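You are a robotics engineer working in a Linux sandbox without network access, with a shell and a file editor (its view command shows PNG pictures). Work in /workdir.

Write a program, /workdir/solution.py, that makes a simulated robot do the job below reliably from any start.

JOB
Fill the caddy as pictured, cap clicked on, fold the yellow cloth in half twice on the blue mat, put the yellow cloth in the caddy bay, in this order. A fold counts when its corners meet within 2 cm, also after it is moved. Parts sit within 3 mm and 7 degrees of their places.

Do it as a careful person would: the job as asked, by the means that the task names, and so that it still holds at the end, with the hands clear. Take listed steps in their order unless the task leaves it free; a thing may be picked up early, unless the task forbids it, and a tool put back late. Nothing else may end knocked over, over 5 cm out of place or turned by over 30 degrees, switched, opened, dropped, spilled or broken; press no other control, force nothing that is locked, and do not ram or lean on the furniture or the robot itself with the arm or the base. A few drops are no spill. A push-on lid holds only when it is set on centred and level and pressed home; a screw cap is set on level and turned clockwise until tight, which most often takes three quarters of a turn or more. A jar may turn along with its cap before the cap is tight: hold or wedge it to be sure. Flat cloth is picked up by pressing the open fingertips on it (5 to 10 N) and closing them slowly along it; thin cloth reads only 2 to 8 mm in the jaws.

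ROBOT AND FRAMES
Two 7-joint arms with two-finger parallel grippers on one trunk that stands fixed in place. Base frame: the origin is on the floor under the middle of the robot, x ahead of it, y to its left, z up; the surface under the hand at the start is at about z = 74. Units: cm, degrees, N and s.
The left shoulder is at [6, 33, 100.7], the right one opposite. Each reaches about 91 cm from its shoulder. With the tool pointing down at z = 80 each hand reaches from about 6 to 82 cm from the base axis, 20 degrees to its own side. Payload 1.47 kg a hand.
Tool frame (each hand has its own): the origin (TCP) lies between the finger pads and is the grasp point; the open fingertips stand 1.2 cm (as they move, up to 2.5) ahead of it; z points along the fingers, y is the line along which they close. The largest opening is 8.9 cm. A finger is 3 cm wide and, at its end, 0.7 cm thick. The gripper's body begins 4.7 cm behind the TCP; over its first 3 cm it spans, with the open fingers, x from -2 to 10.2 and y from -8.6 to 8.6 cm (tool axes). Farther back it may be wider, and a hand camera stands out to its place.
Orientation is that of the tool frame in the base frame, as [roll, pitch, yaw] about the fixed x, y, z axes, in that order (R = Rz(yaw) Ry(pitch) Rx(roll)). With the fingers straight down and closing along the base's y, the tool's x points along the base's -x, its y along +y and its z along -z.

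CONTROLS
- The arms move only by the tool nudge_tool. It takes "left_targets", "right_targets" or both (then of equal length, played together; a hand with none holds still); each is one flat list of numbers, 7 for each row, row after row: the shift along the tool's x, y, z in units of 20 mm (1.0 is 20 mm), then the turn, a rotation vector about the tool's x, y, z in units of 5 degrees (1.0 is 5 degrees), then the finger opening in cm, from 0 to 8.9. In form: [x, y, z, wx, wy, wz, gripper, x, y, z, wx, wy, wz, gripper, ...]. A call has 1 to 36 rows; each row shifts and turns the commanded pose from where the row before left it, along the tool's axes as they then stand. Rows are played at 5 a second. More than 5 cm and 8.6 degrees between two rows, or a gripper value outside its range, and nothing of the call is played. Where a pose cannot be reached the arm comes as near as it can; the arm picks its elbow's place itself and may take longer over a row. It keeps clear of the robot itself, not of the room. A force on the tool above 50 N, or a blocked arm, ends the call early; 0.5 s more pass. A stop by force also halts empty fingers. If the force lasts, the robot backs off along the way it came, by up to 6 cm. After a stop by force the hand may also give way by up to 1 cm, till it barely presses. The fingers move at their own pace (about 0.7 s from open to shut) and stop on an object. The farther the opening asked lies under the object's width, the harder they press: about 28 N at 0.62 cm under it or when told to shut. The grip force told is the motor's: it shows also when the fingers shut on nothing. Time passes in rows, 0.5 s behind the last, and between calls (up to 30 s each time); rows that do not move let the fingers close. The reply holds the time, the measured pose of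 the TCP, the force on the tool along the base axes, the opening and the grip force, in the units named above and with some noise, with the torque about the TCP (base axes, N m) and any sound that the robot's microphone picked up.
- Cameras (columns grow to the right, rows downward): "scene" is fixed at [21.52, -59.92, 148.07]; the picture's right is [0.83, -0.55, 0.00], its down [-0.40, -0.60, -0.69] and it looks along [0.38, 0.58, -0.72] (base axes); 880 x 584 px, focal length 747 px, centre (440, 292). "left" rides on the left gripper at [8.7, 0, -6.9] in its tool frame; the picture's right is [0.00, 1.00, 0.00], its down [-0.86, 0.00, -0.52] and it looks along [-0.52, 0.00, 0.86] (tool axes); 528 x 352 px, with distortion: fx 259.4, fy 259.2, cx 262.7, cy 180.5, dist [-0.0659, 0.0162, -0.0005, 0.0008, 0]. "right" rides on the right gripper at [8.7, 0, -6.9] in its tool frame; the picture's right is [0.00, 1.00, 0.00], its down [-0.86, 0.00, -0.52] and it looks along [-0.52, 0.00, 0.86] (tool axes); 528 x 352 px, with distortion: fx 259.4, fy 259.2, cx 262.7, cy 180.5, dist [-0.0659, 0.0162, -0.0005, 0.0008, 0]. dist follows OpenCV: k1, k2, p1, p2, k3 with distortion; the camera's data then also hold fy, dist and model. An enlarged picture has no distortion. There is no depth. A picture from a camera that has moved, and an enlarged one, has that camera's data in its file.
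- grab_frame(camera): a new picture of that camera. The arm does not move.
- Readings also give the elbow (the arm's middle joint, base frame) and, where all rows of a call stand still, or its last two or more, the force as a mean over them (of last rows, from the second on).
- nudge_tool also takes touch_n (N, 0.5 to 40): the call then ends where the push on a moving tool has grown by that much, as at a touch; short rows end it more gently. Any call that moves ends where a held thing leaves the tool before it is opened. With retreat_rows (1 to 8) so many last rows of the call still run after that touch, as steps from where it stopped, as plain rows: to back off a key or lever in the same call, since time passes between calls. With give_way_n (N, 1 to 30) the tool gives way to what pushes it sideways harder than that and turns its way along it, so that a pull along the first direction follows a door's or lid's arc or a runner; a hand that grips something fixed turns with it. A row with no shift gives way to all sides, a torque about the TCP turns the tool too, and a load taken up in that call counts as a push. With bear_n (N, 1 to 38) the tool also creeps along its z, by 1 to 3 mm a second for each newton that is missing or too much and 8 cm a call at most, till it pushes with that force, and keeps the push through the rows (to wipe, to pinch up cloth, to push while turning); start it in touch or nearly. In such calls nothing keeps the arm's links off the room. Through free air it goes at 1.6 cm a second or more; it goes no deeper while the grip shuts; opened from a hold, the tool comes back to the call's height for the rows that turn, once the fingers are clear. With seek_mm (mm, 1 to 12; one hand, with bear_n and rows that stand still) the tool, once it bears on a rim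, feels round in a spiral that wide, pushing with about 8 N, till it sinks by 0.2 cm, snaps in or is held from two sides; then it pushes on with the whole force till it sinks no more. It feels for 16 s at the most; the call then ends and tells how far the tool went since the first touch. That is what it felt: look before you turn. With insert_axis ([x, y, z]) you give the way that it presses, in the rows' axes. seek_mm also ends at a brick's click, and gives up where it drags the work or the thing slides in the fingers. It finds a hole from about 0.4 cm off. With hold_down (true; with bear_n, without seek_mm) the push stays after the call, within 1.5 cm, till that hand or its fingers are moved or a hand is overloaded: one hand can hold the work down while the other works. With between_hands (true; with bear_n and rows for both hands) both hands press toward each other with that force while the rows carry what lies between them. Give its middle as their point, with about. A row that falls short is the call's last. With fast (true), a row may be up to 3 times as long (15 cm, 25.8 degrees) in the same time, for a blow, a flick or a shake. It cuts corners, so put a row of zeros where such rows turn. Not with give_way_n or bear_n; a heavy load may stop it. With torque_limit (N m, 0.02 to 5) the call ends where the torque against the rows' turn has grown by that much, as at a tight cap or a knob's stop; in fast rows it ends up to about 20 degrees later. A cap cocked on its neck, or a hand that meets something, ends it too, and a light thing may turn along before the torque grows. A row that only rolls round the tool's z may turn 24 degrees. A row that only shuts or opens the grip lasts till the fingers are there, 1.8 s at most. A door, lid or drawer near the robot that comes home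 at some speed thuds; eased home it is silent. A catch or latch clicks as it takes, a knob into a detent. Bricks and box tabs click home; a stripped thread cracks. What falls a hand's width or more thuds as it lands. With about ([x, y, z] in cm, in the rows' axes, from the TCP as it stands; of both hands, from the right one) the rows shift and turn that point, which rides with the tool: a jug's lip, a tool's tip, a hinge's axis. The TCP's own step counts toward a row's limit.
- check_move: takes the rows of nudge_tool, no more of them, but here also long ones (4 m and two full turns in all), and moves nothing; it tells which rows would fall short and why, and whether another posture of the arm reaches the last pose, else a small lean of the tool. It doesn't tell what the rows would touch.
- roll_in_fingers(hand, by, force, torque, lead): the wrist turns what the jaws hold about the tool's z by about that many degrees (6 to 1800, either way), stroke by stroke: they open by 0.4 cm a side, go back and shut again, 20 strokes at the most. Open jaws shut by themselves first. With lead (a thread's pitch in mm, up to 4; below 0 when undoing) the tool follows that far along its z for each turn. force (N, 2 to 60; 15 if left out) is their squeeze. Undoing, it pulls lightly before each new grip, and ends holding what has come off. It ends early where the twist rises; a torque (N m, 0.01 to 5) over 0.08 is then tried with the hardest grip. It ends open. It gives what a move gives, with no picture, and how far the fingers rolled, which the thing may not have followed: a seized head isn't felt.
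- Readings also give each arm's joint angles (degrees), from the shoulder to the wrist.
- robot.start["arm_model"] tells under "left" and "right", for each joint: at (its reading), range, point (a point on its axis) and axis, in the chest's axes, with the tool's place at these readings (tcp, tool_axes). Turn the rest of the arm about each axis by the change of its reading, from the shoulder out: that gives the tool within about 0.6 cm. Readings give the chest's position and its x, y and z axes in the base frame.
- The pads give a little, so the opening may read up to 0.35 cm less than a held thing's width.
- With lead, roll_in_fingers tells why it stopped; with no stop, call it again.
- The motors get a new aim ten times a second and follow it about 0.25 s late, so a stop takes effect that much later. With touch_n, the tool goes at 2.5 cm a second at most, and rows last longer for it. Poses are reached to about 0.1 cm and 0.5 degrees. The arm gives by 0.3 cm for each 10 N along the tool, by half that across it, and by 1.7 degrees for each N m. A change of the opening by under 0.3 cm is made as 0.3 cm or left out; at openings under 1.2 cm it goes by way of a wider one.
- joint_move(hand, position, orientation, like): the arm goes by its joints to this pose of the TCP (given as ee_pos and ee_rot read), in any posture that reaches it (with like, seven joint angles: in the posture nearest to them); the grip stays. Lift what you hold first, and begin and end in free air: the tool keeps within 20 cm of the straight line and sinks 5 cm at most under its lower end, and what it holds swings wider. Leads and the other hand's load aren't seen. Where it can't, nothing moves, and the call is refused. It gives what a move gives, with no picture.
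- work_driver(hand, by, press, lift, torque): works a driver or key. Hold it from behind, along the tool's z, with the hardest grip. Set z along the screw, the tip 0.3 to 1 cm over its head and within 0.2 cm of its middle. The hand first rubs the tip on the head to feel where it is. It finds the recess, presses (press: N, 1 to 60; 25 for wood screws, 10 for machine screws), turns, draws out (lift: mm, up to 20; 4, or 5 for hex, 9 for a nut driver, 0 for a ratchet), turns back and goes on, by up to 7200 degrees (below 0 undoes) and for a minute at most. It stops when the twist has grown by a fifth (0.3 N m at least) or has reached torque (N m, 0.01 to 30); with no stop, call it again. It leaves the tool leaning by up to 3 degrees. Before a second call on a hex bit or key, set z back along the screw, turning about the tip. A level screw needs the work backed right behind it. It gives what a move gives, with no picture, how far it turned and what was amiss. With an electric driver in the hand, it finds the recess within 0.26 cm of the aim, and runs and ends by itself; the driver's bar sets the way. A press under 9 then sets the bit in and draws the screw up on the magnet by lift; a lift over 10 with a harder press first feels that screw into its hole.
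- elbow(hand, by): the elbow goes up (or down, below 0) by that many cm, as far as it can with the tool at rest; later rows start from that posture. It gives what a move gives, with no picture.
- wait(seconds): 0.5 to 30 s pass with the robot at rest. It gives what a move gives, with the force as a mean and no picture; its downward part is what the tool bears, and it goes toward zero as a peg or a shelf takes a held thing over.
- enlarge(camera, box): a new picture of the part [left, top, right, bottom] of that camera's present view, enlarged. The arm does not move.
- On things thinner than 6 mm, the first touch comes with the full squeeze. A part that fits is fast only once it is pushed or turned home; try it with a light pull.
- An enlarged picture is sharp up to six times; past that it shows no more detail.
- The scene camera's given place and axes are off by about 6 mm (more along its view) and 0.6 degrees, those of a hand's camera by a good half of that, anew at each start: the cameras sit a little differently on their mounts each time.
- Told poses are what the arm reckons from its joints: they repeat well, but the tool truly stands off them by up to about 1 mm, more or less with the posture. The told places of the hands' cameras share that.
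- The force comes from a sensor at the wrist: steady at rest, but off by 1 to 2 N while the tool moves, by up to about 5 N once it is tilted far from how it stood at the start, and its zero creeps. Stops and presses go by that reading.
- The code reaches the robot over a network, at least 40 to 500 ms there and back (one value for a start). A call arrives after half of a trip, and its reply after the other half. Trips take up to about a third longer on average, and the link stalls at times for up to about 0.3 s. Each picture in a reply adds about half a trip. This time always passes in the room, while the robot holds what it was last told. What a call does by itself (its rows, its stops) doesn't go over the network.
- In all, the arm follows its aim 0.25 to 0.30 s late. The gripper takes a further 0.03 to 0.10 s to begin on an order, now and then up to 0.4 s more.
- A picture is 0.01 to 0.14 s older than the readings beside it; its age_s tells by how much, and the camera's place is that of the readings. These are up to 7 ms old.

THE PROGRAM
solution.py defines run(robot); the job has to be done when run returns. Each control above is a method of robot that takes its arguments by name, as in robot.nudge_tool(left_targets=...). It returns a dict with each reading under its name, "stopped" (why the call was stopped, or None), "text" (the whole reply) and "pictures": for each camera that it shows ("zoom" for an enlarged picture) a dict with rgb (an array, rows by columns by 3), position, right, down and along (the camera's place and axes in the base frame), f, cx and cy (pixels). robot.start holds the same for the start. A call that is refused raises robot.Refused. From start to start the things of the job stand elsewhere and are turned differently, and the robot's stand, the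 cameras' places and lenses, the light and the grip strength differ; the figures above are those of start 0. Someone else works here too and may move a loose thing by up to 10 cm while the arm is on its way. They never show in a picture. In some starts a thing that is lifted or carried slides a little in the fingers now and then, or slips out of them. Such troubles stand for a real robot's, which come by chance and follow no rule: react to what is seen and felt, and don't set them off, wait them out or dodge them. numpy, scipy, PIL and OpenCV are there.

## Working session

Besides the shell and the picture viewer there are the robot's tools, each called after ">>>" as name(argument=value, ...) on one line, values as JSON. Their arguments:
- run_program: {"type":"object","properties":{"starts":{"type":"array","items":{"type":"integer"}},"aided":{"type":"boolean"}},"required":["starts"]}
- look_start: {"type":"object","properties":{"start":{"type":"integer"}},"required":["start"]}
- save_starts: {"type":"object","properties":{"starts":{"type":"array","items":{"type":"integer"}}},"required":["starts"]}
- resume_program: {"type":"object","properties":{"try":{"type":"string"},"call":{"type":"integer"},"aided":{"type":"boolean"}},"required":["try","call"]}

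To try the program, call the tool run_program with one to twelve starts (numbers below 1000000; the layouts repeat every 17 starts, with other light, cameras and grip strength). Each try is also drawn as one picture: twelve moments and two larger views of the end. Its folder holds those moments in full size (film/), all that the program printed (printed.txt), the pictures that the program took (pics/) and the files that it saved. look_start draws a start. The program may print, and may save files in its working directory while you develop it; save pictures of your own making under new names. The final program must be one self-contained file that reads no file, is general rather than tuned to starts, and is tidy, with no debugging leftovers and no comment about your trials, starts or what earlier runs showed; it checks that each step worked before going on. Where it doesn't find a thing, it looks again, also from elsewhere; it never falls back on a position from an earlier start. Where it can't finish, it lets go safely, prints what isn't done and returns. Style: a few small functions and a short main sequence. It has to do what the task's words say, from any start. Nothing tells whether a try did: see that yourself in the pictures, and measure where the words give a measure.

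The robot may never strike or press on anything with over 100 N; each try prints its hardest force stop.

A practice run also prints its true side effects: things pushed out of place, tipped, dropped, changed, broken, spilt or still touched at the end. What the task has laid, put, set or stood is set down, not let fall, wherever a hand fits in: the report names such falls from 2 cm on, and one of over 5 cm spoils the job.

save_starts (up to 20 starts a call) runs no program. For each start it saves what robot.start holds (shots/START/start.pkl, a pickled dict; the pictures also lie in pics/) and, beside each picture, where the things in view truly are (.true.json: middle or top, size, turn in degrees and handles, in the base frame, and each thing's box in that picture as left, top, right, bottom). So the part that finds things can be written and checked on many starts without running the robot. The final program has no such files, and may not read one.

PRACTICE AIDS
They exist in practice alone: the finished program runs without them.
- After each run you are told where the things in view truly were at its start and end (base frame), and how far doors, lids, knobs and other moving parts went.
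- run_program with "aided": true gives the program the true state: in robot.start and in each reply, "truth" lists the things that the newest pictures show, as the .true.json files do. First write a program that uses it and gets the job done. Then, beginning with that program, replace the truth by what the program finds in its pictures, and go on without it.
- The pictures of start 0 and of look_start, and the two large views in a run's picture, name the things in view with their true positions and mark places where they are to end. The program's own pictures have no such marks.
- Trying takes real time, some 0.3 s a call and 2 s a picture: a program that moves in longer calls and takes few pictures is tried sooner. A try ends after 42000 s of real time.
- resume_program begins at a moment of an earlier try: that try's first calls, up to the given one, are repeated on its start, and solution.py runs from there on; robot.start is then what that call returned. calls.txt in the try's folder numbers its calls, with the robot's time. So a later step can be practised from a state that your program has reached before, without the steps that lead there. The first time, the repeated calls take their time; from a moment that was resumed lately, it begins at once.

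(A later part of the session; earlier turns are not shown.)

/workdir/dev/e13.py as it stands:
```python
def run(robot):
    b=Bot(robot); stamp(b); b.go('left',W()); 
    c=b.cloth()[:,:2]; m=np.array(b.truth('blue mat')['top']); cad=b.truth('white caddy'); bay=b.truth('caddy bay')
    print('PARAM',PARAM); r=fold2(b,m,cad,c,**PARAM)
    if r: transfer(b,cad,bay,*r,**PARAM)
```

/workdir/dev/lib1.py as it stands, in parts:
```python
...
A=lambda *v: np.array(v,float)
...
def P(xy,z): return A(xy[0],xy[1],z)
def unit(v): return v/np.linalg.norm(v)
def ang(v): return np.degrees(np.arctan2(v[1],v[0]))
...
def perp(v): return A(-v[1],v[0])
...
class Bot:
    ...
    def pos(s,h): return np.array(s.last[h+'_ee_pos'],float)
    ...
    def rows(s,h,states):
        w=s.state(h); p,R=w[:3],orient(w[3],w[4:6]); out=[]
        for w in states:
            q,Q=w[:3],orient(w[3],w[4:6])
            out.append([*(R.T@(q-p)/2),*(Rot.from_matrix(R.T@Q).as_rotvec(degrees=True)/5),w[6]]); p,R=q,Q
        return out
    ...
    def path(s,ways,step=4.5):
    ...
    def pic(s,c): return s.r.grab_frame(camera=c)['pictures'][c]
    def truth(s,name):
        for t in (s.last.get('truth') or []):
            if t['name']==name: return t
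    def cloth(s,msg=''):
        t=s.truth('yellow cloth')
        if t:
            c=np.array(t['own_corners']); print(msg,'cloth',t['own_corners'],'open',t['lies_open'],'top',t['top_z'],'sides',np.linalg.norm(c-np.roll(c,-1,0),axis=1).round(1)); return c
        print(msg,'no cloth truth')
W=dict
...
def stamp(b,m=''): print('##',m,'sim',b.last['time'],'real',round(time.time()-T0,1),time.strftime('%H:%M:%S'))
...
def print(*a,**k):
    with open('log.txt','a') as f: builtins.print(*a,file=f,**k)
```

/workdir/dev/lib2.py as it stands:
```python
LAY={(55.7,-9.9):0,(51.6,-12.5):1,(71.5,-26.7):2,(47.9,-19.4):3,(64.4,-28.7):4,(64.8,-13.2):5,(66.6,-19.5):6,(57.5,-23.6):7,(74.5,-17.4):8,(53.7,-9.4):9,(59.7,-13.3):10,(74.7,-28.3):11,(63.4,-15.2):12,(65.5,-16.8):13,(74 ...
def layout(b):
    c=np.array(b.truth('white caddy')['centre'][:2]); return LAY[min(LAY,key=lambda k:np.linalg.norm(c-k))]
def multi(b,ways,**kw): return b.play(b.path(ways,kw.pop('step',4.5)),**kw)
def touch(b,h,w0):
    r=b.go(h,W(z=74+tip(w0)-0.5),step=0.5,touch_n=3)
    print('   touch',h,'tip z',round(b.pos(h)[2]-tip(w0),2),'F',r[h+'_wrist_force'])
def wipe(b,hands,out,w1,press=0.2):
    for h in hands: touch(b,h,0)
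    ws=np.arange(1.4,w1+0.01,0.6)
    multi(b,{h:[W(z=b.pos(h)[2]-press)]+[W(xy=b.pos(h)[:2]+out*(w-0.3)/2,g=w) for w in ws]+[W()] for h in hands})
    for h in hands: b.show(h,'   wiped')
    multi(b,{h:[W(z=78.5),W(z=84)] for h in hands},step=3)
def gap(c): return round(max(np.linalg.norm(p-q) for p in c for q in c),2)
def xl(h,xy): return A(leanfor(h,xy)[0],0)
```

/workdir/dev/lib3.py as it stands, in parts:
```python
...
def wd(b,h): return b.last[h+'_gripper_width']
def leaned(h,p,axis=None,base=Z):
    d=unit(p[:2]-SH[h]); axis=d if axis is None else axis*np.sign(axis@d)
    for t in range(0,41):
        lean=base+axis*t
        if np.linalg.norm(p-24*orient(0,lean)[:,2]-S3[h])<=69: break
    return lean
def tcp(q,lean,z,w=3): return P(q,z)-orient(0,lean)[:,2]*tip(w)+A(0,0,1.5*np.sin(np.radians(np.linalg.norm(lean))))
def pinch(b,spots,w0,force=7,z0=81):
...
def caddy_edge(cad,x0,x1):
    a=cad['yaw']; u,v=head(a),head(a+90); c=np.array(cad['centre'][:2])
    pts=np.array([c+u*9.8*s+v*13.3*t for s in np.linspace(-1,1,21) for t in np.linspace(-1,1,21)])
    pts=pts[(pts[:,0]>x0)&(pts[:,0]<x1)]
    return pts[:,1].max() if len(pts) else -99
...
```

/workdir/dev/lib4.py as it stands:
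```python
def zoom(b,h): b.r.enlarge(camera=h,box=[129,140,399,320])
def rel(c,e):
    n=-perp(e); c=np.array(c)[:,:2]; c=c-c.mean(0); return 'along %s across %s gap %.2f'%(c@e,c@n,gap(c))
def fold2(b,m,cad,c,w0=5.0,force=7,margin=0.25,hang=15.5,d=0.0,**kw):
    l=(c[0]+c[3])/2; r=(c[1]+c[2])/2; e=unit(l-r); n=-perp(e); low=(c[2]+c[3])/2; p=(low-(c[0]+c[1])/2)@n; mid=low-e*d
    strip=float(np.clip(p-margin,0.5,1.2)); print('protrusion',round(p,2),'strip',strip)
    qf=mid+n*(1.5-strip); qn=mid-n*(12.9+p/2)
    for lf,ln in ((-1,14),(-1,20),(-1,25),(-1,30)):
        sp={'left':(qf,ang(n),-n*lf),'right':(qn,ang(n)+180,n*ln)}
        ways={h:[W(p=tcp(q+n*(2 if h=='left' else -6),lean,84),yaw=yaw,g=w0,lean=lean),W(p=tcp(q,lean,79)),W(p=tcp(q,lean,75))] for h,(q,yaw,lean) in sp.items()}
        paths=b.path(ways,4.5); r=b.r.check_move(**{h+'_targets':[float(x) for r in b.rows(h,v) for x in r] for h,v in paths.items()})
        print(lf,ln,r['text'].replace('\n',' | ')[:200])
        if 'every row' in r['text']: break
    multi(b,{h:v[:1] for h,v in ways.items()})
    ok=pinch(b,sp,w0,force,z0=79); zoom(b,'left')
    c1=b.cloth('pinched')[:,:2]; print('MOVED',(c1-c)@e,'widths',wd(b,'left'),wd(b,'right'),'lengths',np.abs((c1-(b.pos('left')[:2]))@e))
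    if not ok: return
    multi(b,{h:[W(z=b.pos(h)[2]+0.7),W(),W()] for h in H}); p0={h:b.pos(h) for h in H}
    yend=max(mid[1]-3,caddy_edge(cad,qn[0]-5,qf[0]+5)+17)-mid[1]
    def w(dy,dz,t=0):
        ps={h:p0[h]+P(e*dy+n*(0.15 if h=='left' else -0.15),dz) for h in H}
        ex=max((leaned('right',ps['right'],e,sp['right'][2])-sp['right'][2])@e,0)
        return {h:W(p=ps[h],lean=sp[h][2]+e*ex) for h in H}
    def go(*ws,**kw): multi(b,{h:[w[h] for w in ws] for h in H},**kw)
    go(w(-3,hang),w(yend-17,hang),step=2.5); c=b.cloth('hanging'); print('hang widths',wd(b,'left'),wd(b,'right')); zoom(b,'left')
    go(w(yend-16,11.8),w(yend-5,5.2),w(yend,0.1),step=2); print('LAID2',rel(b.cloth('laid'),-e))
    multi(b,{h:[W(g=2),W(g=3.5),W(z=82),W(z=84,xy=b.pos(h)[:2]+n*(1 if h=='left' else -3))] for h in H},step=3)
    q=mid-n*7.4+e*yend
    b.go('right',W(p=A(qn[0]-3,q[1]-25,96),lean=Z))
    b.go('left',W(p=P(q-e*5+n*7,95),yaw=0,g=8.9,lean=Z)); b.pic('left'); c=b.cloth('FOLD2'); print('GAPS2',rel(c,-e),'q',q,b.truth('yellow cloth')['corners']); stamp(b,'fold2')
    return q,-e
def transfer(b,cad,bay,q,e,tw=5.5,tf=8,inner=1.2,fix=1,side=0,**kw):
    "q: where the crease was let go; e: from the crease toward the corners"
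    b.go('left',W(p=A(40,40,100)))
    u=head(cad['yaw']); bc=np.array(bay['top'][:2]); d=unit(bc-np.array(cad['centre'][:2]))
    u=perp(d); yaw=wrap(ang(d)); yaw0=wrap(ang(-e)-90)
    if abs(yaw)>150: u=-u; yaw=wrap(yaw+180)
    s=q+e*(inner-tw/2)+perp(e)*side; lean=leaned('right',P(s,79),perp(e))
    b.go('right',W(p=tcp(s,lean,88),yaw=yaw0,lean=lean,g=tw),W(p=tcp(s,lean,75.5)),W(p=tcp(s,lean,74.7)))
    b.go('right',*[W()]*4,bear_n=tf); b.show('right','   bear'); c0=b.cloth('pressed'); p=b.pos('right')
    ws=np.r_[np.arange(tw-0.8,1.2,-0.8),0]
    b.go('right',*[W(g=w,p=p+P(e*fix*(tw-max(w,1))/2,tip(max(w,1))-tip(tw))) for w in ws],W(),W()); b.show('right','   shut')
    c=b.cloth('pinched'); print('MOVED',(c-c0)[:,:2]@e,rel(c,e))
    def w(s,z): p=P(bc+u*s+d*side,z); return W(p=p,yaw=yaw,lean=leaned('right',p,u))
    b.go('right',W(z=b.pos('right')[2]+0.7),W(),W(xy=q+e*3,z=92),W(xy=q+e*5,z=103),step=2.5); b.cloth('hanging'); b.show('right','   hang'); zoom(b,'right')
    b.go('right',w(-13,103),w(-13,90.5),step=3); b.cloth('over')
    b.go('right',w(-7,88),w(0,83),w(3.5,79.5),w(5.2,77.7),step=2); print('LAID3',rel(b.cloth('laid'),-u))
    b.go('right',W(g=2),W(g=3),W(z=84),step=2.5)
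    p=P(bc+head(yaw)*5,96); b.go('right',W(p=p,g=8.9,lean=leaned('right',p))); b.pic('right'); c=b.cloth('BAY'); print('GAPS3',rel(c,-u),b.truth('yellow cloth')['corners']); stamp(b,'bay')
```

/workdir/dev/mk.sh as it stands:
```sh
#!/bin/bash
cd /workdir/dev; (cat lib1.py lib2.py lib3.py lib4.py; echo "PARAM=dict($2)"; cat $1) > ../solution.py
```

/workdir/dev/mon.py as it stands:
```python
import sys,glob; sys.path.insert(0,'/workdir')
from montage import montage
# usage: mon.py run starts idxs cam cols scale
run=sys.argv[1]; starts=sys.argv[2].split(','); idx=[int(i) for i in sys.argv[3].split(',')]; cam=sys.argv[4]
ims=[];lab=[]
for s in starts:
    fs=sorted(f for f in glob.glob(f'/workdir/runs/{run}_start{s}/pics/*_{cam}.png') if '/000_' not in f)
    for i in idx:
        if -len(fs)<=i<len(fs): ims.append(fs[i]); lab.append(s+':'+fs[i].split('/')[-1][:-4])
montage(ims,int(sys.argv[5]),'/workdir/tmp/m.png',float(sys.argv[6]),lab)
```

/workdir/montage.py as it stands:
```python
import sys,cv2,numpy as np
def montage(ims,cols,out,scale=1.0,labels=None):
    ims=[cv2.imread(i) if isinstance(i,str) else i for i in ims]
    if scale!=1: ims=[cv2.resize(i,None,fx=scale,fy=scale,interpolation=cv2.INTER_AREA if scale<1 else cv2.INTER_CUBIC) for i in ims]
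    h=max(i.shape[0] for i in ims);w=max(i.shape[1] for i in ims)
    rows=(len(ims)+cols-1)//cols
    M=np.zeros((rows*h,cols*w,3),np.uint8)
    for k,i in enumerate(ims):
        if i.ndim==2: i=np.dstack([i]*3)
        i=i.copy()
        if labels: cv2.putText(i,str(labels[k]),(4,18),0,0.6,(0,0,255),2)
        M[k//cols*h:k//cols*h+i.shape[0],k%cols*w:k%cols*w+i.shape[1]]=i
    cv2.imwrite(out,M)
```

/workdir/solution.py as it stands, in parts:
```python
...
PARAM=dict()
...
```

>>> run_program(starts=[0,2,3,5,8,9,10,12,14,16], aided=true)

```text
start 0: the program ran to its end; ended at 150 s after 58 calls; force stops 0; side effects: none; picture: runs/022_start0/film.png
truly, at the start (base frame, cm): white caddy middle [55.7, -9.9, 75.4], turned 7.0 degrees; screen spray middle [49.9, -32.0, 79.3], turned -61.0 degrees; dust brush middle [41.4, -20.9, 78.4], turned -99.0 degrees; swab tube middle [66.6, -30.2, 78.0], turned 61.0 degrees; cleaning putty pot middle [38.6, -13.2, 76.1], turned -60.0 degrees; spray cap middle [43.7, -30.2, 75.4], turned -171.0 degrees; yellow cloth middle [59.8, 38.2, 75.8], its own corners [[63.3, 43.2, 74.1], [55.2, 40.1, 74.1], [53.0, 28.9, 74.2], [70.9, 39.2, 74.1]], 27% lying open; blue mat top [55.2, 13.5, 74.1], turned -90.0 degrees; caddy bay top [56.1, -13.3, 74.5], turned 7.0 degrees; white charging lead middle [47.6, -41.5, 74.2]; wide white plug middle [59.0, -38.8, 74.4], turned -90.0 degrees
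truly, at the end (base frame, cm): white caddy middle [55.7, -9.9, 75.4], turned 7.0 degrees; screen spray middle [49.9, -32.0, 79.3], turned -61.0 degrees; dust brush middle [41.4, -20.9, 78.4], turned -99.0 degrees; swab tube middle [66.6, -30.2, 78.0], turned 61.0 degrees; cleaning putty pot middle [38.6, -13.2, 76.1], turned -60.0 degrees; spray cap middle [43.7, -30.2, 75.4], turned -171.0 degrees; yellow cloth middle [42.8, 13.2, 75.2], its own corners [[52.3, 8.9, 74.2], [54.9, 8.3, 74.2], [44.3, 8.2, 74.2], [38.2, 13.8, 74.2]], 32% lying open; blue mat top [55.2, 13.5, 74.1], turned -90.0 degrees; caddy bay top [56.1, -13.3, 74.5], turned 7.0 degrees; wide white plug middle [59.0, -38.8, 74.4], turned -90.0 degrees; blue cased phone middle [73.2, -40.1, 78.9], turned -90.0 degrees; white charging lead middle [47.6, -41.5, 74.2]; slim white plug middle [59.0, -44.2, 74.4], turned -90.0 degrees; marker pen middle [19.0, 63.6, 86.9], turned 5.0 degrees; caddy leaflet middle [85.3, 2.3, 87.3], turned -90.0 degrees; red cased phone middle [73.2, -50.5, 78.9], turned -90.0 degrees

start 2: the program ran to its end; ended at 56 s after 20 calls; force stops 0; side effects: none; picture: runs/022_start2/film.png
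truly, at the start (base frame, cm): white caddy middle [71.5, -26.7, 75.3], turned 90.0 degrees; screen spray middle [50.6, -35.0, 79.3], turned 127.0 degrees; dust brush middle [51.7, -14.4, 78.4], turned -119.0 degrees; swab tube middle [51.9, -19.1, 78.0], turned 110.0 degrees; cleaning putty pot middle [46.2, -15.1, 76.1], turned -90.0 degrees; spray cap middle [52.1, -25.4, 75.4], turned -150.0 degrees; yellow cloth middle [62.4, 31.7, 75.7], its own corners [[65.4, 38.8, 74.5], [58.8, 32.9, 74.1], [58.2, 20.0, 74.2], [72.8, 32.6, 74.1]], 25% lying open; blue mat top [60.2, 8.5, 74.1], turned -90.0 degrees; caddy bay top [75.0, -26.7, 74.4], turned 90.0 degrees; wide white plug middle [64.0, -43.8, 74.4], turned -90.0 degrees; white charging lead middle [52.6, -46.5, 74.2]; slim white plug middle [64.0, -49.2, 74.4], turned -90.0 degrees; blue cased phone middle [78.2, -45.1, 78.9], turned -90.0 degrees; wide black plug middle [64.0, -54.8, 74.4], turned -90.0 degrees; black charging lead middle [52.6, -57.5, 74.2]; red cased phone middle [78.2, -55.5, 78.9], turned -90.0 degrees
truly, at the end (base frame, cm): white caddy middle [71.5, -26.7, 75.3], turned 90.0 degrees; screen spray middle [50.6, -35.0, 79.3], turned 127.0 degrees; dust brush middle [51.7, -14.4, 78.4], turned -119.0 degrees; swab tube middle [51.9, -19.1, 78.0], turned 110.0 degrees; cleaning putty pot middle [46.2, -15.1, 76.1], turned -90.0 degrees; spray cap middle [52.1, -25.4, 75.4], turned -150.0 degrees; yellow cloth middle [55.2, 6.0, 74.7], its own corners [[41.0, 16.8, 74.2], [40.8, 0.3, 74.4], [60.2, -5.1, 74.7], [70.1, 16.5, 74.2]], 63% lying open; blue mat top [60.2, 8.5, 74.1], turned -90.0 degrees; caddy bay top [75.0, -26.7, 74.4], turned 90.0 degrees; caddy leaflet middle [89.0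, 10.2, 87.3], turned -89.0 degrees

start 3: the program ran to its end; ended at 102 s after 39 calls; force stops 0; side effects: cc cloth is still touched; picture: runs/022_start3/film.png
truly, at the start (base frame, cm): white caddy middle [47.9, -19.4, 75.3], turned -88.0 degrees; screen spray middle [35.5, -35.0, 79.3], turned -30.0 degrees; dust brush middle [31.2, -22.0, 78.4], turned -90.0 degrees; swab tube middle [29.4, -14.8, 78.0], turned -55.0 degrees; cleaning putty pot middle [28.9, -27.8, 76.1], turned -117.0 degrees; spray cap middle [43.3, -35.9, 75.4], turned 68.0 degrees; yellow cloth middle [48.3, 37.9, 75.4], its own corners [[53.7, 42.8, 74.1], [44.8, 40.5, 74.1], [37.4, 30.2, 74.2], [58.9, 34.9, 74.1]], 29% lying open; blue mat top [45.2, 13.5, 74.1], turned -90.0 degrees; caddy bay top [44.4, -19.5, 74.4], turned -88.0 degrees; wide white plug middle [49.0, -38.8, 74.4], turned -90.0 degrees; white charging lead middle [37.6, -41.5, 74.2]; blue cased phone middle [63.2, -40.1, 78.9], turned -90.0 degrees; slim white plug middle [49.0, -44.2, 74.4], turned -90.0 degrees; caddy leaflet middle [74.9, 12.5, 87.3], turned -91.0 degrees; wide black plug middle [49.0, -49.8, 74.4], turned -90.0 degrees; black charging lead middle [37.6, -52.5, 74.2]
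truly, at the end (base frame, cm): white caddy middle [47.9, -19.4, 75.3], turned -88.0 degrees; screen spray middle [35.5, -35.0, 79.3], turned -30.0 degrees; dust brush middle [31.2, -22.0, 78.4], turned -90.0 degrees; swab tube middle [29.4, -14.8, 78.0], turned -55.0 degrees; cleaning putty pot middle [28.9, -27.8, 76.1], turned -117.0 degrees; yellow cloth middle [41.8, 7.2, 74.9], its own corners [[46.4, 20.4, 76.0], [49.7, -4.4, 74.2], [44.2, 4.0, 74.2], [45.7, 19.2, 74.2]], 39% lying open; blue mat top [45.2, 13.5, 74.1], turned -90.0 degrees; caddy bay top [44.4, -19.5, 74.4], turned -88.0 degrees; caddy leaflet middle [74.9, 12.5, 87.3], turned -91.0 degrees

start 5: the program ran to its end; ended at 135 s after 58 calls; force stops 0; side effects: none; picture: runs/022_start5/film.png
truly, at the start (base frame, cm): white caddy middle [64.8, -13.2, 75.3], turned -93.0 degrees; screen spray middle [43.5, -29.3, 79.3], turned 145.0 degrees; dust brush middle [46.2, -22.3, 78.4], turned -58.0 degrees; swab tube middle [50.5, -27.7, 78.0], turned -115.0 degrees; cleaning putty pot middle [44.9, -10.1, 76.1], turned -86.0 degrees; spray cap middle [44.2, -16.3, 75.4], turned 38.0 degrees; yellow cloth middle [63.6, 51.4, 75.7], its own corners [[68.3, 56.6, 74.4], [60.3, 53.8, 74.1], [55.4, 42.1, 74.6], [74.6, 50.2, 74.1]], 27% lying open; blue mat top [60.2, 18.5, 74.1], turned -90.0 degrees; caddy bay top [61.3, -13.0, 74.4], turned -93.0 degrees; white charging lead middle [52.6, -36.5, 74.2]
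truly, at the end (base frame, cm): white caddy middle [64.8, -13.2, 75.3], turned -93.0 degrees; screen spray middle [43.5, -29.3, 79.3], turned 145.0 degrees; dust brush middle [46.2, -22.3, 78.4], turned -58.0 degrees; swab tube middle [50.5, -27.7, 78.0], turned -115.0 degrees; cleaning putty pot middle [44.9, -10.1, 76.1], turned -86.0 degrees; spray cap middle [44.2, -16.3, 75.4], turned 38.0 degrees; yellow cloth middle [59.9, -16.9, 75.6], its own corners [[68.7, -21.2, 74.5], [67.7, -21.7, 74.7], [60.3, -28.2, 74.1], [52.7, -22.7, 74.1]], 35% lying open; blue mat top [60.2, 18.5, 74.1], turned -90.0 degrees; caddy bay top [61.3, -13.0, 74.4], turned -93.0 degrees; wide white plug middle [64.0, -33.8, 74.4], turned -90.0 degrees; blue cased phone middle [78.2, -35.1, 78.9], turned -90.0 degrees; slim white plug middle [64.0, -39.2, 74.4], turned -90.0 degrees; white charging lead middle [52.6, -36.5, 74.2]; marker pen middle [24.0, 68.6, 86.9], turned 5.0 degrees; wide black plug middle [64.0, -44.8, 74.4], turned -90.0 degrees; red cased phone middle [78.2, -45.5, 78.9], turned -90.0 degrees

start 8: the program ran to its end; ended at 142 s after 58 calls; force stops 0; side effects: none; picture: runs/022_start8/film.png
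truly, at the start (base frame, cm): white caddy middle [74.5, -17.4, 75.4], turned -172.0 degrees; screen spray middle [60.0, -42.5, 79.3], turned 134.0 degrees; dust brush middle [56.6, -29.3, 78.4], turned -128.0 degrees; swab tube middle [53.4, -40.6, 78.0], turned -23.0 degrees; cleaning putty pot middle [58.9, -19.3, 76.1], turned -179.0 degrees; spray cap middle [83.0, -37.7, 75.4], turned 76.0 degrees; yellow cloth middle [74.4, 23.8, 75.7], its own corners [[79.6, 29.6, 74.7], [70.9, 26.5, 74.1], [64.3, 13.8, 74.2], [85.1, 21.1, 74.2]], 29% lying open; blue mat top [70.2, 3.5, 74.1], turned -90.0 degrees; caddy bay top [74.0, -13.9, 74.6], turned -172.0 degrees; white charging lead middle [62.6, -51.5, 74.2]; wide white plug middle [74.0, -48.8, 74.4], turned -90.0 degrees
truly, at the end (base frame, cm): white caddy middle [74.5, -17.4, 75.4], turned -172.0 degrees; screen spray middle [60.0, -42.5, 79.3], turned 134.0 degrees; dust brush middle [56.6, -29.3, 78.4], turned -128.0 degrees; swab tube middle [53.4, -40.6, 78.0], turned -23.0 degrees; cleaning putty pot middle [58.9, -19.3, 76.1], turned -179.0 degrees; spray cap middle [83.0, -37.7, 75.4], turned 76.0 degrees; yellow cloth middle [74.7, -15.8, 75.6], its own corners [[79.7, -6.6, 74.7], [81.1, -9.4, 74.9], [83.8, -16.2, 74.7], [85.0, -18.9, 76.8]], 27% lying open; blue mat top [70.2, 3.5, 74.1], turned -90.0 degrees; caddy bay top [74.0, -13.9, 74.6], turned -172.0 degrees; caddy leaflet middle [99.9, 1.4, 87.3], turned -90.0 degrees

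start 9: the program ran to its end; ended at 98 s after 39 calls; force stops 0; side effects: cc cloth is still touched; picture: runs/022_start9/film.png
truly, at the start (base frame, cm): white caddy middle [53.7, -9.4, 75.4], turned 176.0 degrees; screen spray middle [39.8, -29.0, 79.3], turned 63.0 degrees; dust brush middle [37.0, -15.8, 78.4], turned -107.0 degrees; swab tube middle [35.9, -22.1, 78.0], turned -57.0 degrees; cleaning putty pot middle [35.2, -10.5, 76.1], turned -87.0 degrees; spray cap middle [55.8, -30.6, 75.4], turned 45.0 degrees; yellow cloth middle [47.3, 41.6, 75.9], its own corners [[52.0, 47.0, 74.1], [44.3, 44.3, 74.1], [40.1, 30.7, 75.1], [58.0, 41.9, 74.1]], 25% lying open; blue mat top [50.2, 13.5, 74.1], turned -90.0 degrees; caddy bay top [53.9, -5.9, 74.6], turned 176.0 degrees; wide white plug middle [54.0, -38.8, 74.4], turned -90.0 degrees; white charging lead middle [42.6, -41.5, 74.2]; caddy leaflet middle [78.8, 11.8, 87.3], turned -90.0 degrees; blue cased phone middle [68.2, -40.1, 78.9], turned -90.0 degrees; slim white plug middle [54.0, -44.2, 74.4], turned -90.0 degrees
truly, at the end (base frame, cm): white caddy middle [53.7, -9.4, 75.4], turned 176.0 degrees; screen spray middle [39.8, -29.0, 79.3], turned 63.0 degrees; dust brush middle [37.0, -15.8, 78.4], turned -107.0 degrees; swab tube middle [35.9, -22.1, 78.0], turned -57.0 degrees; cleaning putty pot middle [35.2, -10.5, 76.1], turned -87.0 degrees; spray cap middle [55.8, -30.6, 75.4], turned 45.0 degrees; yellow cloth middle [41.5, 19.8, 74.6], its own corners [[47.9, 33.4, 74.7], [48.5, 8.0, 75.4], [49.6, 7.6, 75.5], [45.4, 32.7, 74.2]], 44% lying open; blue mat top [50.2, 13.5, 74.1], turned -90.0 degrees; caddy bay top [53.9, -5.9, 74.6], turned 176.0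 degrees; caddy leaflet middle [78.8, 11.8, 87.3], turned -90.0 degrees

start 10: the program ran to its end; ended at 146 s after 58 calls; force stops 0; side effects: none; picture: runs/022_start10/film.png
truly, at the start (base frame, cm): white caddy middle [59.7, -13.3, 75.3], turned -90.0 degrees; screen spray middle [46.5, -29.4, 79.3], turned 103.0 degrees; dust brush middle [40.1, -18.7, 78.4], turned -79.0 degrees; swab tube middle [42.2, -23.1, 78.0], turned 81.0 degrees; cleaning putty pot middle [40.8, -11.4, 76.1], turned -3.0 degrees; spray cap middle [39.2, -4.8, 75.4], turned 154.0 degrees; yellow cloth middle [53.9, 44.8, 75.7], its own corners [[57.8, 49.8, 74.1], [50.7, 47.4, 74.1], [44.6, 37.2, 74.2], [65.9, 43.9, 74.1]], 28% lying open; blue mat top [55.2, 18.5, 74.1], turned -90.0 degrees; caddy bay top [56.2, -13.3, 74.4], turned -90.0 degrees; white charging lead middle [47.6, -36.5, 74.2]; wide white plug middle [59.0, -33.8, 74.4], turned -90.0 degrees; slim white plug middle [59.0, -39.2, 74.4], turned -90.0 degrees; blue cased phone middle [73.2, -35.1, 78.9], turned -90.0 degrees
truly, at the end (base frame, cm): white caddy middle [59.7, -13.3, 75.3], turned -90.0 degrees; screen spray middle [46.5, -29.4, 79.3], turned 103.0 degrees; dust brush middle [40.1, -18.7, 78.4], turned -79.0 degrees; swab tube middle [42.2, -23.1, 78.0], turned 81.0 degrees; cleaning putty pot middle [40.8, -11.4, 76.1], turned -3.0 degrees; spray cap middle [38.8, -5.2, 75.4], turned 159.0 degrees; yellow cloth middle [54.7, -16.4, 75.7], its own corners [[64.2, -20.0, 74.5], [65.5, -22.3, 74.5], [51.7, -28.9, 75.1], [44.4, -20.7, 74.3]], 39% lying open; blue mat top [55.2, 18.5, 74.1], turned -90.0 degrees; caddy bay top [56.2, -13.3, 74.4], turned -90.0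 degrees; wide white plug middle [59.0, -33.8, 74.4], turned -90.0 degrees; blue cased phone middle [73.2, -35.1, 78.9], turned -90.0 degrees; slim white plug middle [59.0, -39.2, 74.4], turned -90.0 degrees; white charging lead middle [47.6, -36.5, 74.2]; marker pen middle [19.0, 68.6, 86.9], turned 5.0 degrees; wide black plug middle [59.0, -44.8, 74.4], turned -90.0 degrees; red cased phone middle [73.2, -45.5, 78.9], turned -90.0 degrees

start 12: the program ran to its end; ended at 114 s after 39 calls; force stops 0; side effects: cc cloth is still touched; picture: runs/022_start12/film.png
truly, at the start (base frame, cm): white caddy middle [63.4, -15.2, 75.4], turned -14.0 degrees; screen spray middle [48.7, -37.6, 79.3], turned -39.0 degrees; dust brush middle [46.2, -32.0, 78.4], turned -116.0 degrees; swab tube middle [56.0, -39.3, 78.0], turned 64.0 degrees; cleaning putty pot middle [46.5, -14.3, 76.1], turned 7.0 degrees; spray cap middle [41.6, -35.9, 75.4], turned 101.0 degrees; yellow cloth middle [66.9, 32.5, 75.8], its own corners [[68.9, 39.8, 74.8], [63.6, 32.9, 74.1], [62.6, 21.4, 74.2], [76.7, 35.1, 74.1]], 24% lying open; blue mat top [60.2, 8.5, 74.1], turned -90.0 degrees; caddy bay top [62.5, -18.6, 74.5], turned -14.0 degrees; white charging lead middle [52.6, -46.5, 74.2]; wide white plug middle [64.0, -43.8, 74.4], turned -90.0 degrees
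truly, at the end (base frame, cm): white caddy middle [63.4, -15.2, 75.4], turned -14.0 degrees; screen spray middle [48.7, -37.6, 79.3], turned -39.0 degrees; dust brush middle [46.2, -32.0, 78.4], turned -116.0 degrees; swab tube middle [56.0, -39.3, 78.0], turned 64.0 degrees; cleaning putty pot middle [46.5, -14.3, 76.1], turned 7.0 degrees; spray cap middle [41.6, -35.9, 75.4], turned 101.0 degrees; yellow cloth middle [50.5, 13.4, 74.6], its own corners [[53.6, 28.4, 74.8], [44.0, 2.9, 76.5], [58.6, -0.1, 74.2], [60.8, 24.8, 74.2]], 48% lying open; blue mat top [60.2, 8.5, 74.1], turned -90.0 degrees; caddy bay top [62.5, -18.6, 74.5], turned -14.0 degrees; caddy leaflet middle [88.9, 8.8, 87.3], turned -90.0 degrees

start 14: the program ran to its end; ended at 94 s after 39 calls; force stops 0; side effects: cc cloth is still touched; picture: runs/022_start14/film.png
truly, at the start (base frame, cm): white caddy middle [74.7, -18.3, 75.3], turned -90.0 degrees; screen spray middle [72.1, -32.1, 79.3], turned -104.0 degrees; dust brush middle [54.4, -22.4, 78.4], turned -67.0 degrees; swab tube middle [55.6, -17.7, 78.0], turned -111.0 degrees; cleaning putty pot middle [55.2, -10.3, 76.1], turned -42.0 degrees; spray cap middle [57.3, -30.6, 75.4], turned -116.0 degrees; yellow cloth middle [66.6, 41.5, 75.8], its own corners [[69.8, 47.5, 74.5], [62.2, 43.2, 74.1], [60.1, 30.7, 76.1], [78.1, 41.8, 74.2]], 27% lying open; blue mat top [70.2, 13.5, 74.1], turned -90.0 degrees; caddy bay top [71.2, -18.3, 74.4], turned -90.0 degrees
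truly, at the end (base frame, cm): white caddy middle [74.7, -18.3, 75.3], turned -90.0 degrees; screen spray middle [72.1, -32.1, 79.3], turned -104.0 degrees; dust brush middle [54.4, -22.4, 78.4], turned -67.0 degrees; swab tube middle [55.6, -17.7, 78.0], turned -111.0 degrees; cleaning putty pot middle [55.2, -10.3, 76.1], turned -42.0 degrees; spray cap middle [57.3, -30.6, 75.4], turned -116.0 degrees; yellow cloth middle [61.8, 8.1, 74.6], its own corners [[64.0, 21.8, 74.7], [57.3, -4.1, 74.8], [70.5, -4.4, 74.2], [72.3, 18.2, 74.2]], 47% lying open; blue mat top [70.2, 13.5, 74.1], turned -90.0 degrees; caddy bay top [71.2, -18.3, 74.4], turned -90.0 degrees; caddy leaflet middle [99.8, 11.5, 87.3], turned -90.0 degrees

start 16: the program ran to its end; ended at 96 s after 39 calls; force stops 0; side effects: cc cloth is still touched; picture: runs/022_start16/film.png
truly, at the start (base frame, cm): white caddy middle [67.2, -6.1, 75.4], turned -1.0 degrees; screen spray middle [49.5, -29.3, 79.3], turned -112.0 degrees; dust brush middle [43.5, -14.9, 78.4], turned -113.0 degrees; swab tube middle [49.6, -15.7, 78.0], turned 63.0 degrees; cleaning putty pot middle [47.7, -4.4, 76.1], turned -67.0 degrees; spray cap middle [64.8, -27.1, 75.4], turned 135.0 degrees; yellow cloth middle [61.5, 50.0, 75.7], its own corners [[63.6, 56.7, 74.1], [58.1, 50.5, 74.1], [56.8, 38.8, 74.3], [72.3, 53.2, 74.1]], 26% lying open; blue mat top [60.2, 18.5, 74.1], turned -90.0 degrees; caddy bay top [67.1, -9.6, 74.5], turned -1.0 degrees; white charging lead middle [52.6, -36.5, 74.2]; caddy leaflet middle [89.8, 16.5, 87.3], turned -90.0 degrees; wide white plug middle [64.0, -33.8, 74.4], turned -90.0 degrees; slim white plug middle [64.0, -39.2, 74.4], turned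 -90.0 degrees; black charging lead middle [52.6, -47.5, 74.2]
truly, at the end (base frame, cm): white caddy middle [67.2, -6.1, 75.4], turned -1.0 degrees; screen spray middle [49.5, -29.3, 79.3], turned -112.0 degrees; dust brush middle [43.5, -14.9, 78.4], turned -113.0 degrees; swab tube middle [49.6, -15.7, 78.0], turned 63.0 degrees; cleaning putty pot middle [47.7, -4.4, 76.1], turned -67.0 degrees; spray cap middle [64.8, -27.1, 75.4], turned 135.0 degrees; yellow cloth middle [51.1, 23.1, 74.6], its own corners [[57.9, 36.6, 75.6], [58.7, 13.5, 74.2], [55.4, 9.4, 74.2], [59.7, 34.4, 74.2]], 47% lying open; blue mat top [60.2, 18.5, 74.1], turned -90.0 degrees; caddy bay top [67.1, -9.6, 74.5], turned -1.0 degrees; caddy leaflet middle [89.8, 16.5, 87.3], turned -90.0 degrees
```

```bash
cd /workdir; for s in 0 2 3 5 8 9 10 12 14 16; do echo == $s; grep "VAR\|shear\|F1 w\|GAPS\|protr\|MOVED\|hang widths\|LAID\|stopped\|Error" runs/022_start$s/log.txt | cut -c1-125; done
```

```text
== 0
VAR 0.65 4
shear 14.6
shear 13.0
F1 widths 0.29 0.32
GAPS1 [-2.9  3.5  0. ] [ 2.4 -2.7 -0.5]
protrusion 0.25 strip 0.5
MOVED [-1.61  1.6   1.   -1.81] widths 0.29 0.24 lengths [13.24 12.58 10.45  9.51]
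hang widths 0.29 0.24
LAID2 along [ 1.34  1.97  1.27 -4.59] across [-4.64 -7.23  3.06  8.81] gap 17.33
GAPS2 along [ 1.32  1.95  1.05 -4.31] across [-4.69 -7.38  3.01  9.06] gap 17.59 q [44.77 20.71] [[38.5, 19.7, 74.9], [33.2, 
MOVED [-0.9 -0.9  0.  -0.3] along [ 0.95  1.57  1.57 -4.09] across [-4.87 -7.46  3.14  9.19] gap 17.58
  stopped: stopped in row 5 (right hand): the held thing left the tool; the commanded pose is now the measured one
LAID3 along [-4.74 -7.25  3.29  8.69] across [-1.46 -2.36 -1.22  5.05] gap 17.58
GAPS3 along [-4.74 -7.25  3.29  8.69] across [-1.46 -2.36 -1.22  5.05] gap 17.58 [[39.0, 21.2, 76.0], [33.2, 9.3, 75.1], [54.
== 2
VAR 0.65 5.5
shear 4.7
== 3
VAR 0.8 4
shear 17.3
shear 9.4
F1 widths 0.48 0.64
GAPS1 [0.3 2.3 1.3] [ 4.5 -9.3 -0.2]
protrusion -2.37 strip 0.5
MOVED [-1.9   0.89 -0.   -0.8 ] widths 0.24 0.0 lengths [ 8.42 16.41  7.96  7.22]
== 5
VAR 0.5 4
shear 7.3
shear 1.1
F1 widths 0.28 0.28
GAPS1 [0.1 0.1 0.4] [0.4 0.4 0.1]
protrusion -0.25 strip 0.5
MOVED [-1.8  1.6  1.6 -1.7] widths 0.21 0.35 lengths [13.  12.8 13.2 13. ]
hang widths 0.21 0.35
LAID2 along [-0.97 -0.67  1.32  0.32] across [-2.13 -1.93  1.78  2.28] gap 4.59
GAPS2 along [-1.1 -0.5  1.3  0.3] across [-2.05 -1.85  1.65  2.25] gap 4.52 q [49.75 14.27] [[41.7, 2.0, 74.2], [56.8, 1.2, 7
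MOVED [0.4 0.2 0.5 0.4] along [-1.05 -0.75  1.45  0.35] across [-1.98 -1.98  1.73  2.23] gap 4.47
LAID3 along [-2.61 -2.05  4.86 -0.2 ] across [-6.21 -5.24  1.78  9.68] gap 16.07
GAPS3 along [-2.61 -2.05  4.86 -0.2 ] across [-6.21 -5.24  1.78  9.68] gap 16.07 [[48.8, -21.5, 75.4], [60.3, -28.2, 74.1], [
== 8
VAR 0.5 5.5
shear 12.2
shear 3.1
F1 widths 0.23 0.2
GAPS1 [-0.1  0.7  0.3] [1.6 1.6 0.1]
protrusion -0.64 strip 0.5
MOVED [-2.46  1.77  1.93 -2.06] widths 1.04 0.29 lengths [13.19 10.92 12.51 12.9 ]
hang widths 1.04 0.29
LAID2 along [-0.23 -1.09  3.22 -1.89] across [-3.07 -3.69  2.74  4.02] gap 7.75
GAPS2 along [-0.32 -1.1   3.23 -1.81] across [-2.96 -3.79  2.94  3.81] gap 8.01 q [59.  13.3] [[48.6, 4.9, 75.8], [63.5, 1.1,
MOVED [-0.63 -0.83 -0.81 -0.29] along [-0.28 -1.28  2.99 -1.43] across [-3.06 -4.07  3.06  4.07] gap 8.32
LAID3 along [-2.19 -1.2   1.25  2.14] across [-6.42 -3.45  3.46  6.42] gap 13.55
GAPS3 along [-1.8  -0.81  0.9   1.71] across [-6.49 -3.52  3.59  6.43] gap 13.39 [[67.9, -12.0, 75.6], [77.2, -24.6, 77.4], [
== 9
VAR 0.65 4
shear 14.0
shear 1.5
F1 widths 0.3 0.19
GAPS1 [2.6 1.  0.6] [-1.2  0.7  0. ]
protrusion -0.8 strip 0.5
MOVED [-2.33  0.46  0.77 -2.04] widths 0.27 0.0 lengths [12.43 12.86 13.39 12.04]
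== 10
VAR 0.8 5.5
shear 21.2
shear 1.5
F1 widths 0.29 0.22
GAPS1 [0.  0.9 0.1] [-0.7  0.1 -2.2]
protrusion 0.37 strip 0.5
MOVED [-2.33  1.66  3.54 -0.97] widths 0.4 0.14 lengths [10.49 10.05  8.25 10.95]
hang widths 0.36 0.14
LAID2 along [-2.05 -0.25  4.9  -2.6 ] across [-4.57 -6.85 -3.67 15.08] gap 22.05
GAPS2 along [-2.32  0.01  4.45 -2.14] across [-5.   -6.71 -3.5  15.21] gap 22.02 q [44.37 13.82] [[31.3, 7.5, 70.8], [33.2, 1
MOVED [-0.4 -0.2  0.  -0.6] along [-2.54  0.18  4.73 -2.36] across [-4.99 -6.71 -3.51 15.22] gap 22.08
LAID3 along [-2.97 -0.67  5.93 -2.27] across [-7.78 -9.08  4.82 12.02] gap 21.16
GAPS3 along [-2.97 -0.67  5.93 -2.27] across [-7.75 -9.05  4.75 12.05] gap 21.16 [[41.6, -19.8, 74.1], [51.7, -28.9, 75.1], [
== 12
VAR 0.65 4.5
shear 24.0
shear 8.9
F1 widths 0.28 0.31
GAPS1 [-8.   1.9  0.3] [-13.7   3.4   2.4]
protrusion 11.15 strip 1.2
MOVED [-0.01  0.36  0.92 -1.83] widths 0.31 0.0 lengths [14.18 12.65 12.91 11.97]
== 14
VAR 0.65 5.5
shear 17.4
shear 3.6
F1 widths 0.33 0.33
GAPS1 [-8.5  1.4  0.5] [-12.8   3.3   0.5]
protrusion 10.9 strip 1.2
MOVED [-1.2   0.36  3.39 -3.4 ] widths 0.23 0.0 lengths [13.54 13.13 11.11 11.45]
== 16
VAR 0.65 5
shear 6.8
shear 2.2
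F1 widths 0.23 0.23
GAPS1 [-2.1  2.   1.2] [2.9 1.8 0. ]
protrusion -0.25 strip 0.5
MOVED [-1.45  3.97  1.65 -1.67] widths 0.6 0.07 lengths [14.76  8.21 12.55 12.71]
```

```bash
cd /workdir; python3 dev/mon.py 022 5,9,14,16,10 0,1,2,3 left 4 0.75
```

```text
(no output)
```

View /workdir/tmp/m.png

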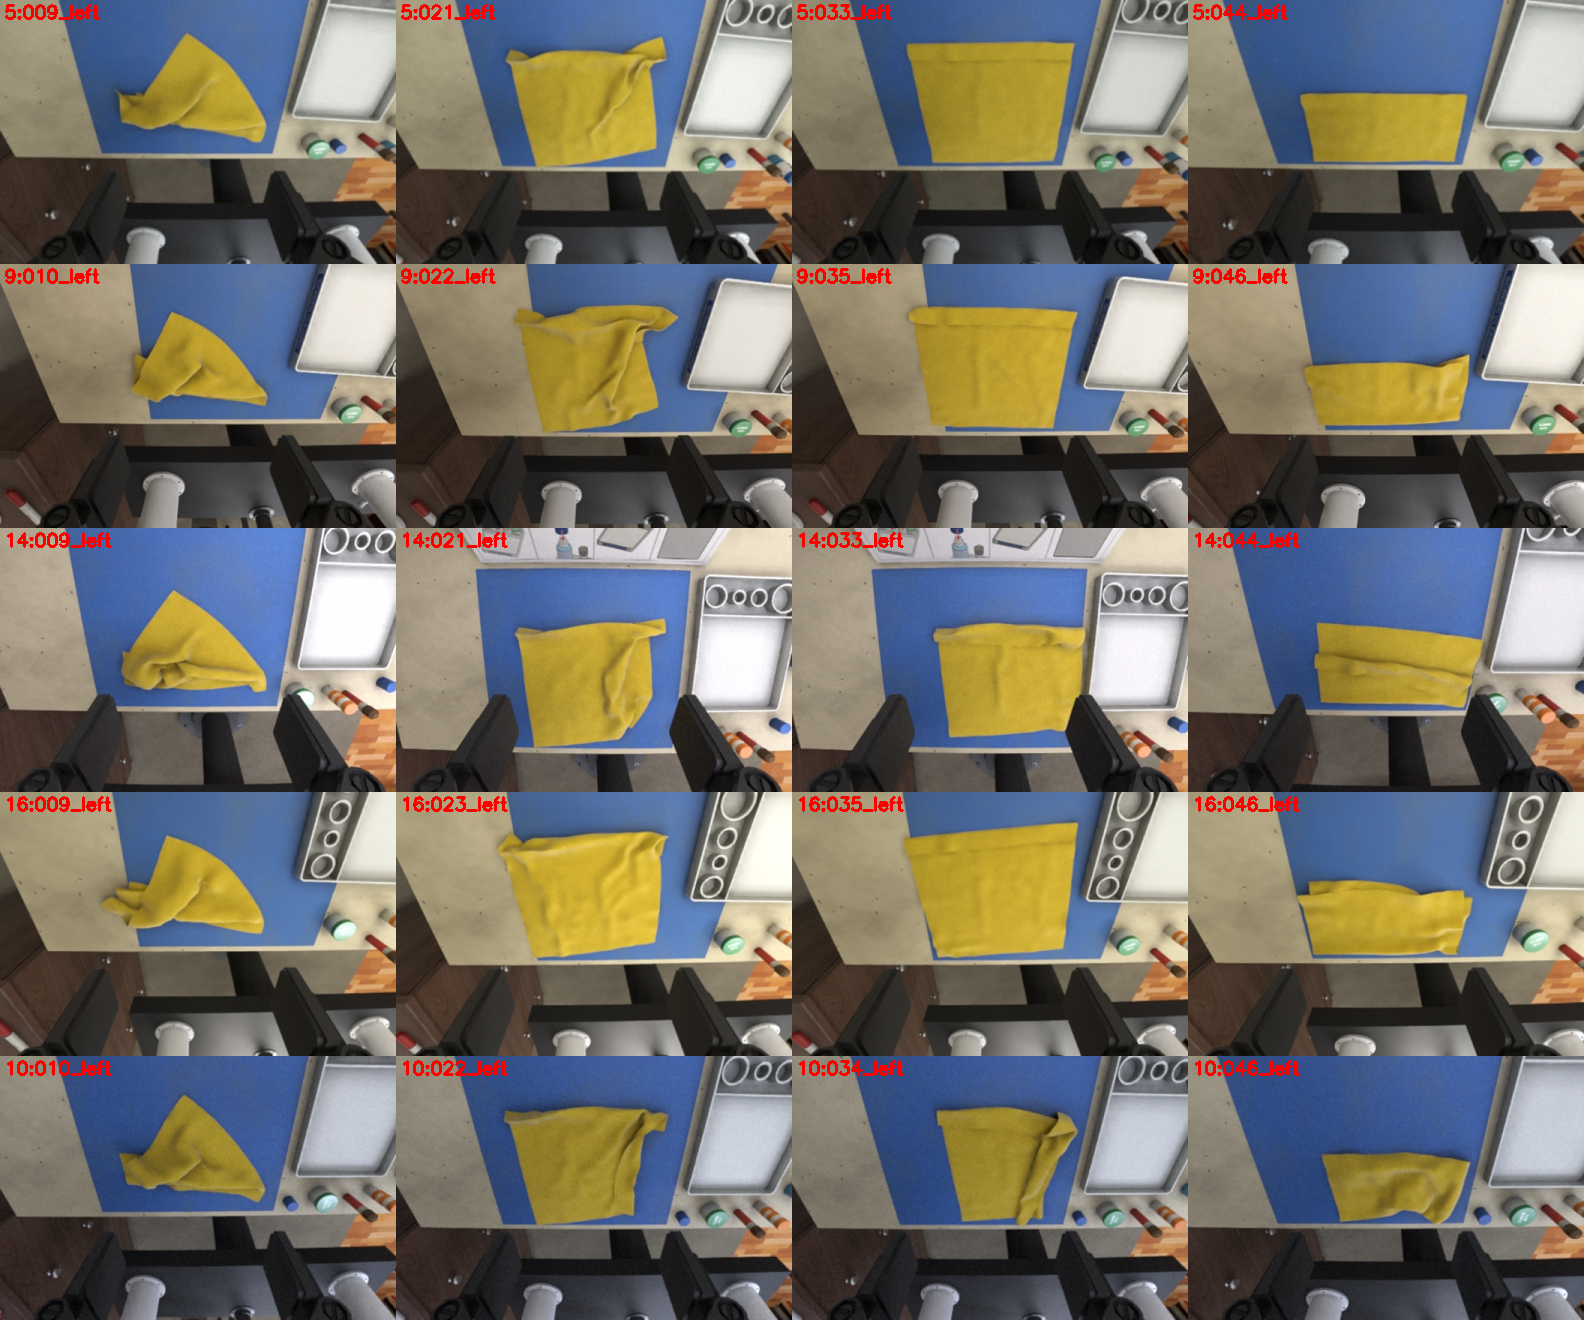

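```bash
cd /workdir/dev; python3 - <<'EOF'
s=open('lib4.py').read()
a=s.index("def fold2("); z=s.index("def transfer(")
new='''def fold2(b,m,cad,c,w0=6.0,force=25,depth=2.1,hang=15.5,d=0.0,slack=0.1,tilt=0,lf=8,**kw):
    l=(c[0]+c[3])/2; r=(c[1]+c[2])/2; e=unit(l-r); n=-perp(e); mid=(l+r)/2-e*d
    qf=mid-n*depth; qn=mid-n*12.9
    for ln in (14,20,25,30):
        sp={'left':(qf,ang(n),-n*lf),'right':(qn,ang(n)+180,n*ln)}
        ways={h:[W(p=tcp(q+n*(2 if h=='left' else -6),lean,84),yaw=yaw,g=w0,lean=lean),W(p=tcp(q,lean,79)),W(p=tcp(q,lean,75))] for h,(q,yaw,lean) in sp.items()}
        paths=b.path(ways,4.5); r=b.r.check_move(**{h+'_targets':[float(x) for r in b.rows(h,v) for x in r] for h,v in paths.items()})
        print(lf,ln,r['text'].replace('\\n',' | ')[:200])
        if 'every row' in r['text']: break
    multi(b,{h:v[:1] for h,v in ways.items()})
    ok=pinch(b,sp,w0,force,z0=79)
    c1=b.cloth('pinched')[:,:2]; print('MOVED',(c1-c)@e,'widths',wd(b,'left'),wd(b,'right'),'lengths',np.abs((c1-(b.pos('left')[:2]))@e))
    if not ok: return
    p0={h:b.pos(h)+A(0,0,0.7) for h in H}
    yend=max(mid[1]-3,caddy_edge(cad,qn[0]-5,qf[0]+5)+17)-mid[1]
    def w(dy,dz,t=0):
        ps={h:p0[h]+P(e*dy-n*slack*(1 if h=='left' else -1),dz) for h in H}
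        ex=max((leaned('right',ps['right'],e,sp['right'][2])-sp['right'][2])@e,0)
        if t: ex=-t
        return {h:W(p=ps[h],lean=sp[h][2]+e*ex) for h in H}
    def go(*ws,**kw): multi(b,{h:[w[h] for w in ws] for h in H},**kw)
    go(w(0,0),w(0,0),w(0,0)); print('unloaded',[(wd(b,h),b.last[h+'_finger_force'],b.last[h+'_wrist_force']) for h in H]); zoom(b,'left')
    go(w(-3,hang),w(yend-17,hang),step=2.5); c=b.cloth('hanging'); print('hang',[(wd(b,h),b.last[h+'_wrist_force']) for h in H]); zoom(b,'left')
    go(w(yend-16,11.8),w(yend-5,5.2,tilt*0.7),w(yend,0.1,tilt),step=2); print('LAID2',rel(b.cloth('laid'),-e))
    multi(b,{h:[W(g=2),W(g=3.5),W(z=82),W(z=84,xy=b.pos(h)[:2]+n*(1 if h=='left' else -3))] for h in H},step=3)
    q=mid-n*7.4+e*yend
    b.go('right',W(p=A(qn[0]-3,q[1]-25,96),lean=Z))
    b.go('left',W(p=P(q-e*5+n*7,95),yaw=0,g=8.9,lean=Z)); b.pic('left'); c=b.cloth('FOLD2'); print('GAPS2',rel(c,-e),'q',q,b.truth('yellow cloth')['corners']); stamp(b,'fold2')
    return q,-e
'''
open('lib4.py','w').write(s[:a]+new+s[z:])
s=open('e13.py').read().replace("if r: transfer","if r and PARAM.get('go'): transfer"); open('e13.py','w').write(s)
EOF
./mk.sh e13.py "w0=6,force=25,d=0.05"
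```

```text
(no output)
```

>>> resume_program(try="014_start16", call=36, aided=true)

```text
start 16: the program ran to its end; ended at 129 s after 15 calls; force stops 0; side effects: none; picture: runs/023_start16/film.png
truly, at the start (base frame, cm): white caddy middle [67.2, -6.1, 75.4], turned -1.0 degrees; screen spray middle [49.5, -29.3, 79.3], turned -112.0 degrees; dust brush middle [43.5, -14.9, 78.4], turned -113.0 degrees; swab tube middle [49.6, -15.7, 78.0], turned 63.0 degrees; cleaning putty pot middle [47.7, -4.4, 76.1], turned -67.0 degrees; spray cap middle [64.8, -27.1, 75.4], turned 135.0 degrees; yellow cloth middle [61.5, 50.0, 75.7], its own corners [[63.6, 56.7, 74.1], [58.1, 50.5, 74.1], [56.8, 38.8, 74.3], [72.3, 53.2, 74.1]], 26% lying open; blue mat top [60.2, 18.5, 74.1], turned -90.0 degrees; caddy bay top [67.1, -9.6, 74.5], turned -1.0 degrees; white charging lead middle [52.6, -36.5, 74.2]; caddy leaflet middle [89.8, 16.5, 87.3], turned -90.0 degrees; wide white plug middle [64.0, -33.8, 74.4], turned -90.0 degrees; slim white plug middle [64.0, -39.2, 74.4], turned -90.0 degrees; black charging lead middle [52.6, -47.5, 74.2]
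truly, at the end (base frame, cm): white caddy middle [67.2, -6.1, 75.4], turned -1.0 degrees; screen spray middle [49.5, -29.3, 79.3], turned -112.0 degrees; dust brush middle [43.5, -14.9, 78.4], turned -113.0 degrees; swab tube middle [49.6, -15.7, 78.0], turned 63.0 degrees; cleaning putty pot middle [47.7, -4.4, 76.1], turned -67.0 degrees; spray cap middle [64.8, -27.1, 75.4], turned 135.0 degrees; yellow cloth middle [48.9, 20.3, 74.7], its own corners [[56.0, 14.2, 74.2], [55.7, 12.5, 74.2], [53.5, 11.2, 74.2], [54.7, 13.4, 74.4]], 27% lying open; blue mat top [60.2, 18.5, 74.1], turned -90.0 degrees; caddy bay top [67.1, -9.6, 74.5], turned -1.0 degrees; caddy leaflet middle [89.8, 16.5, 87.3], turned -90.0 degrees; white charging lead middle [52.6, -36.5, 74.2]
```

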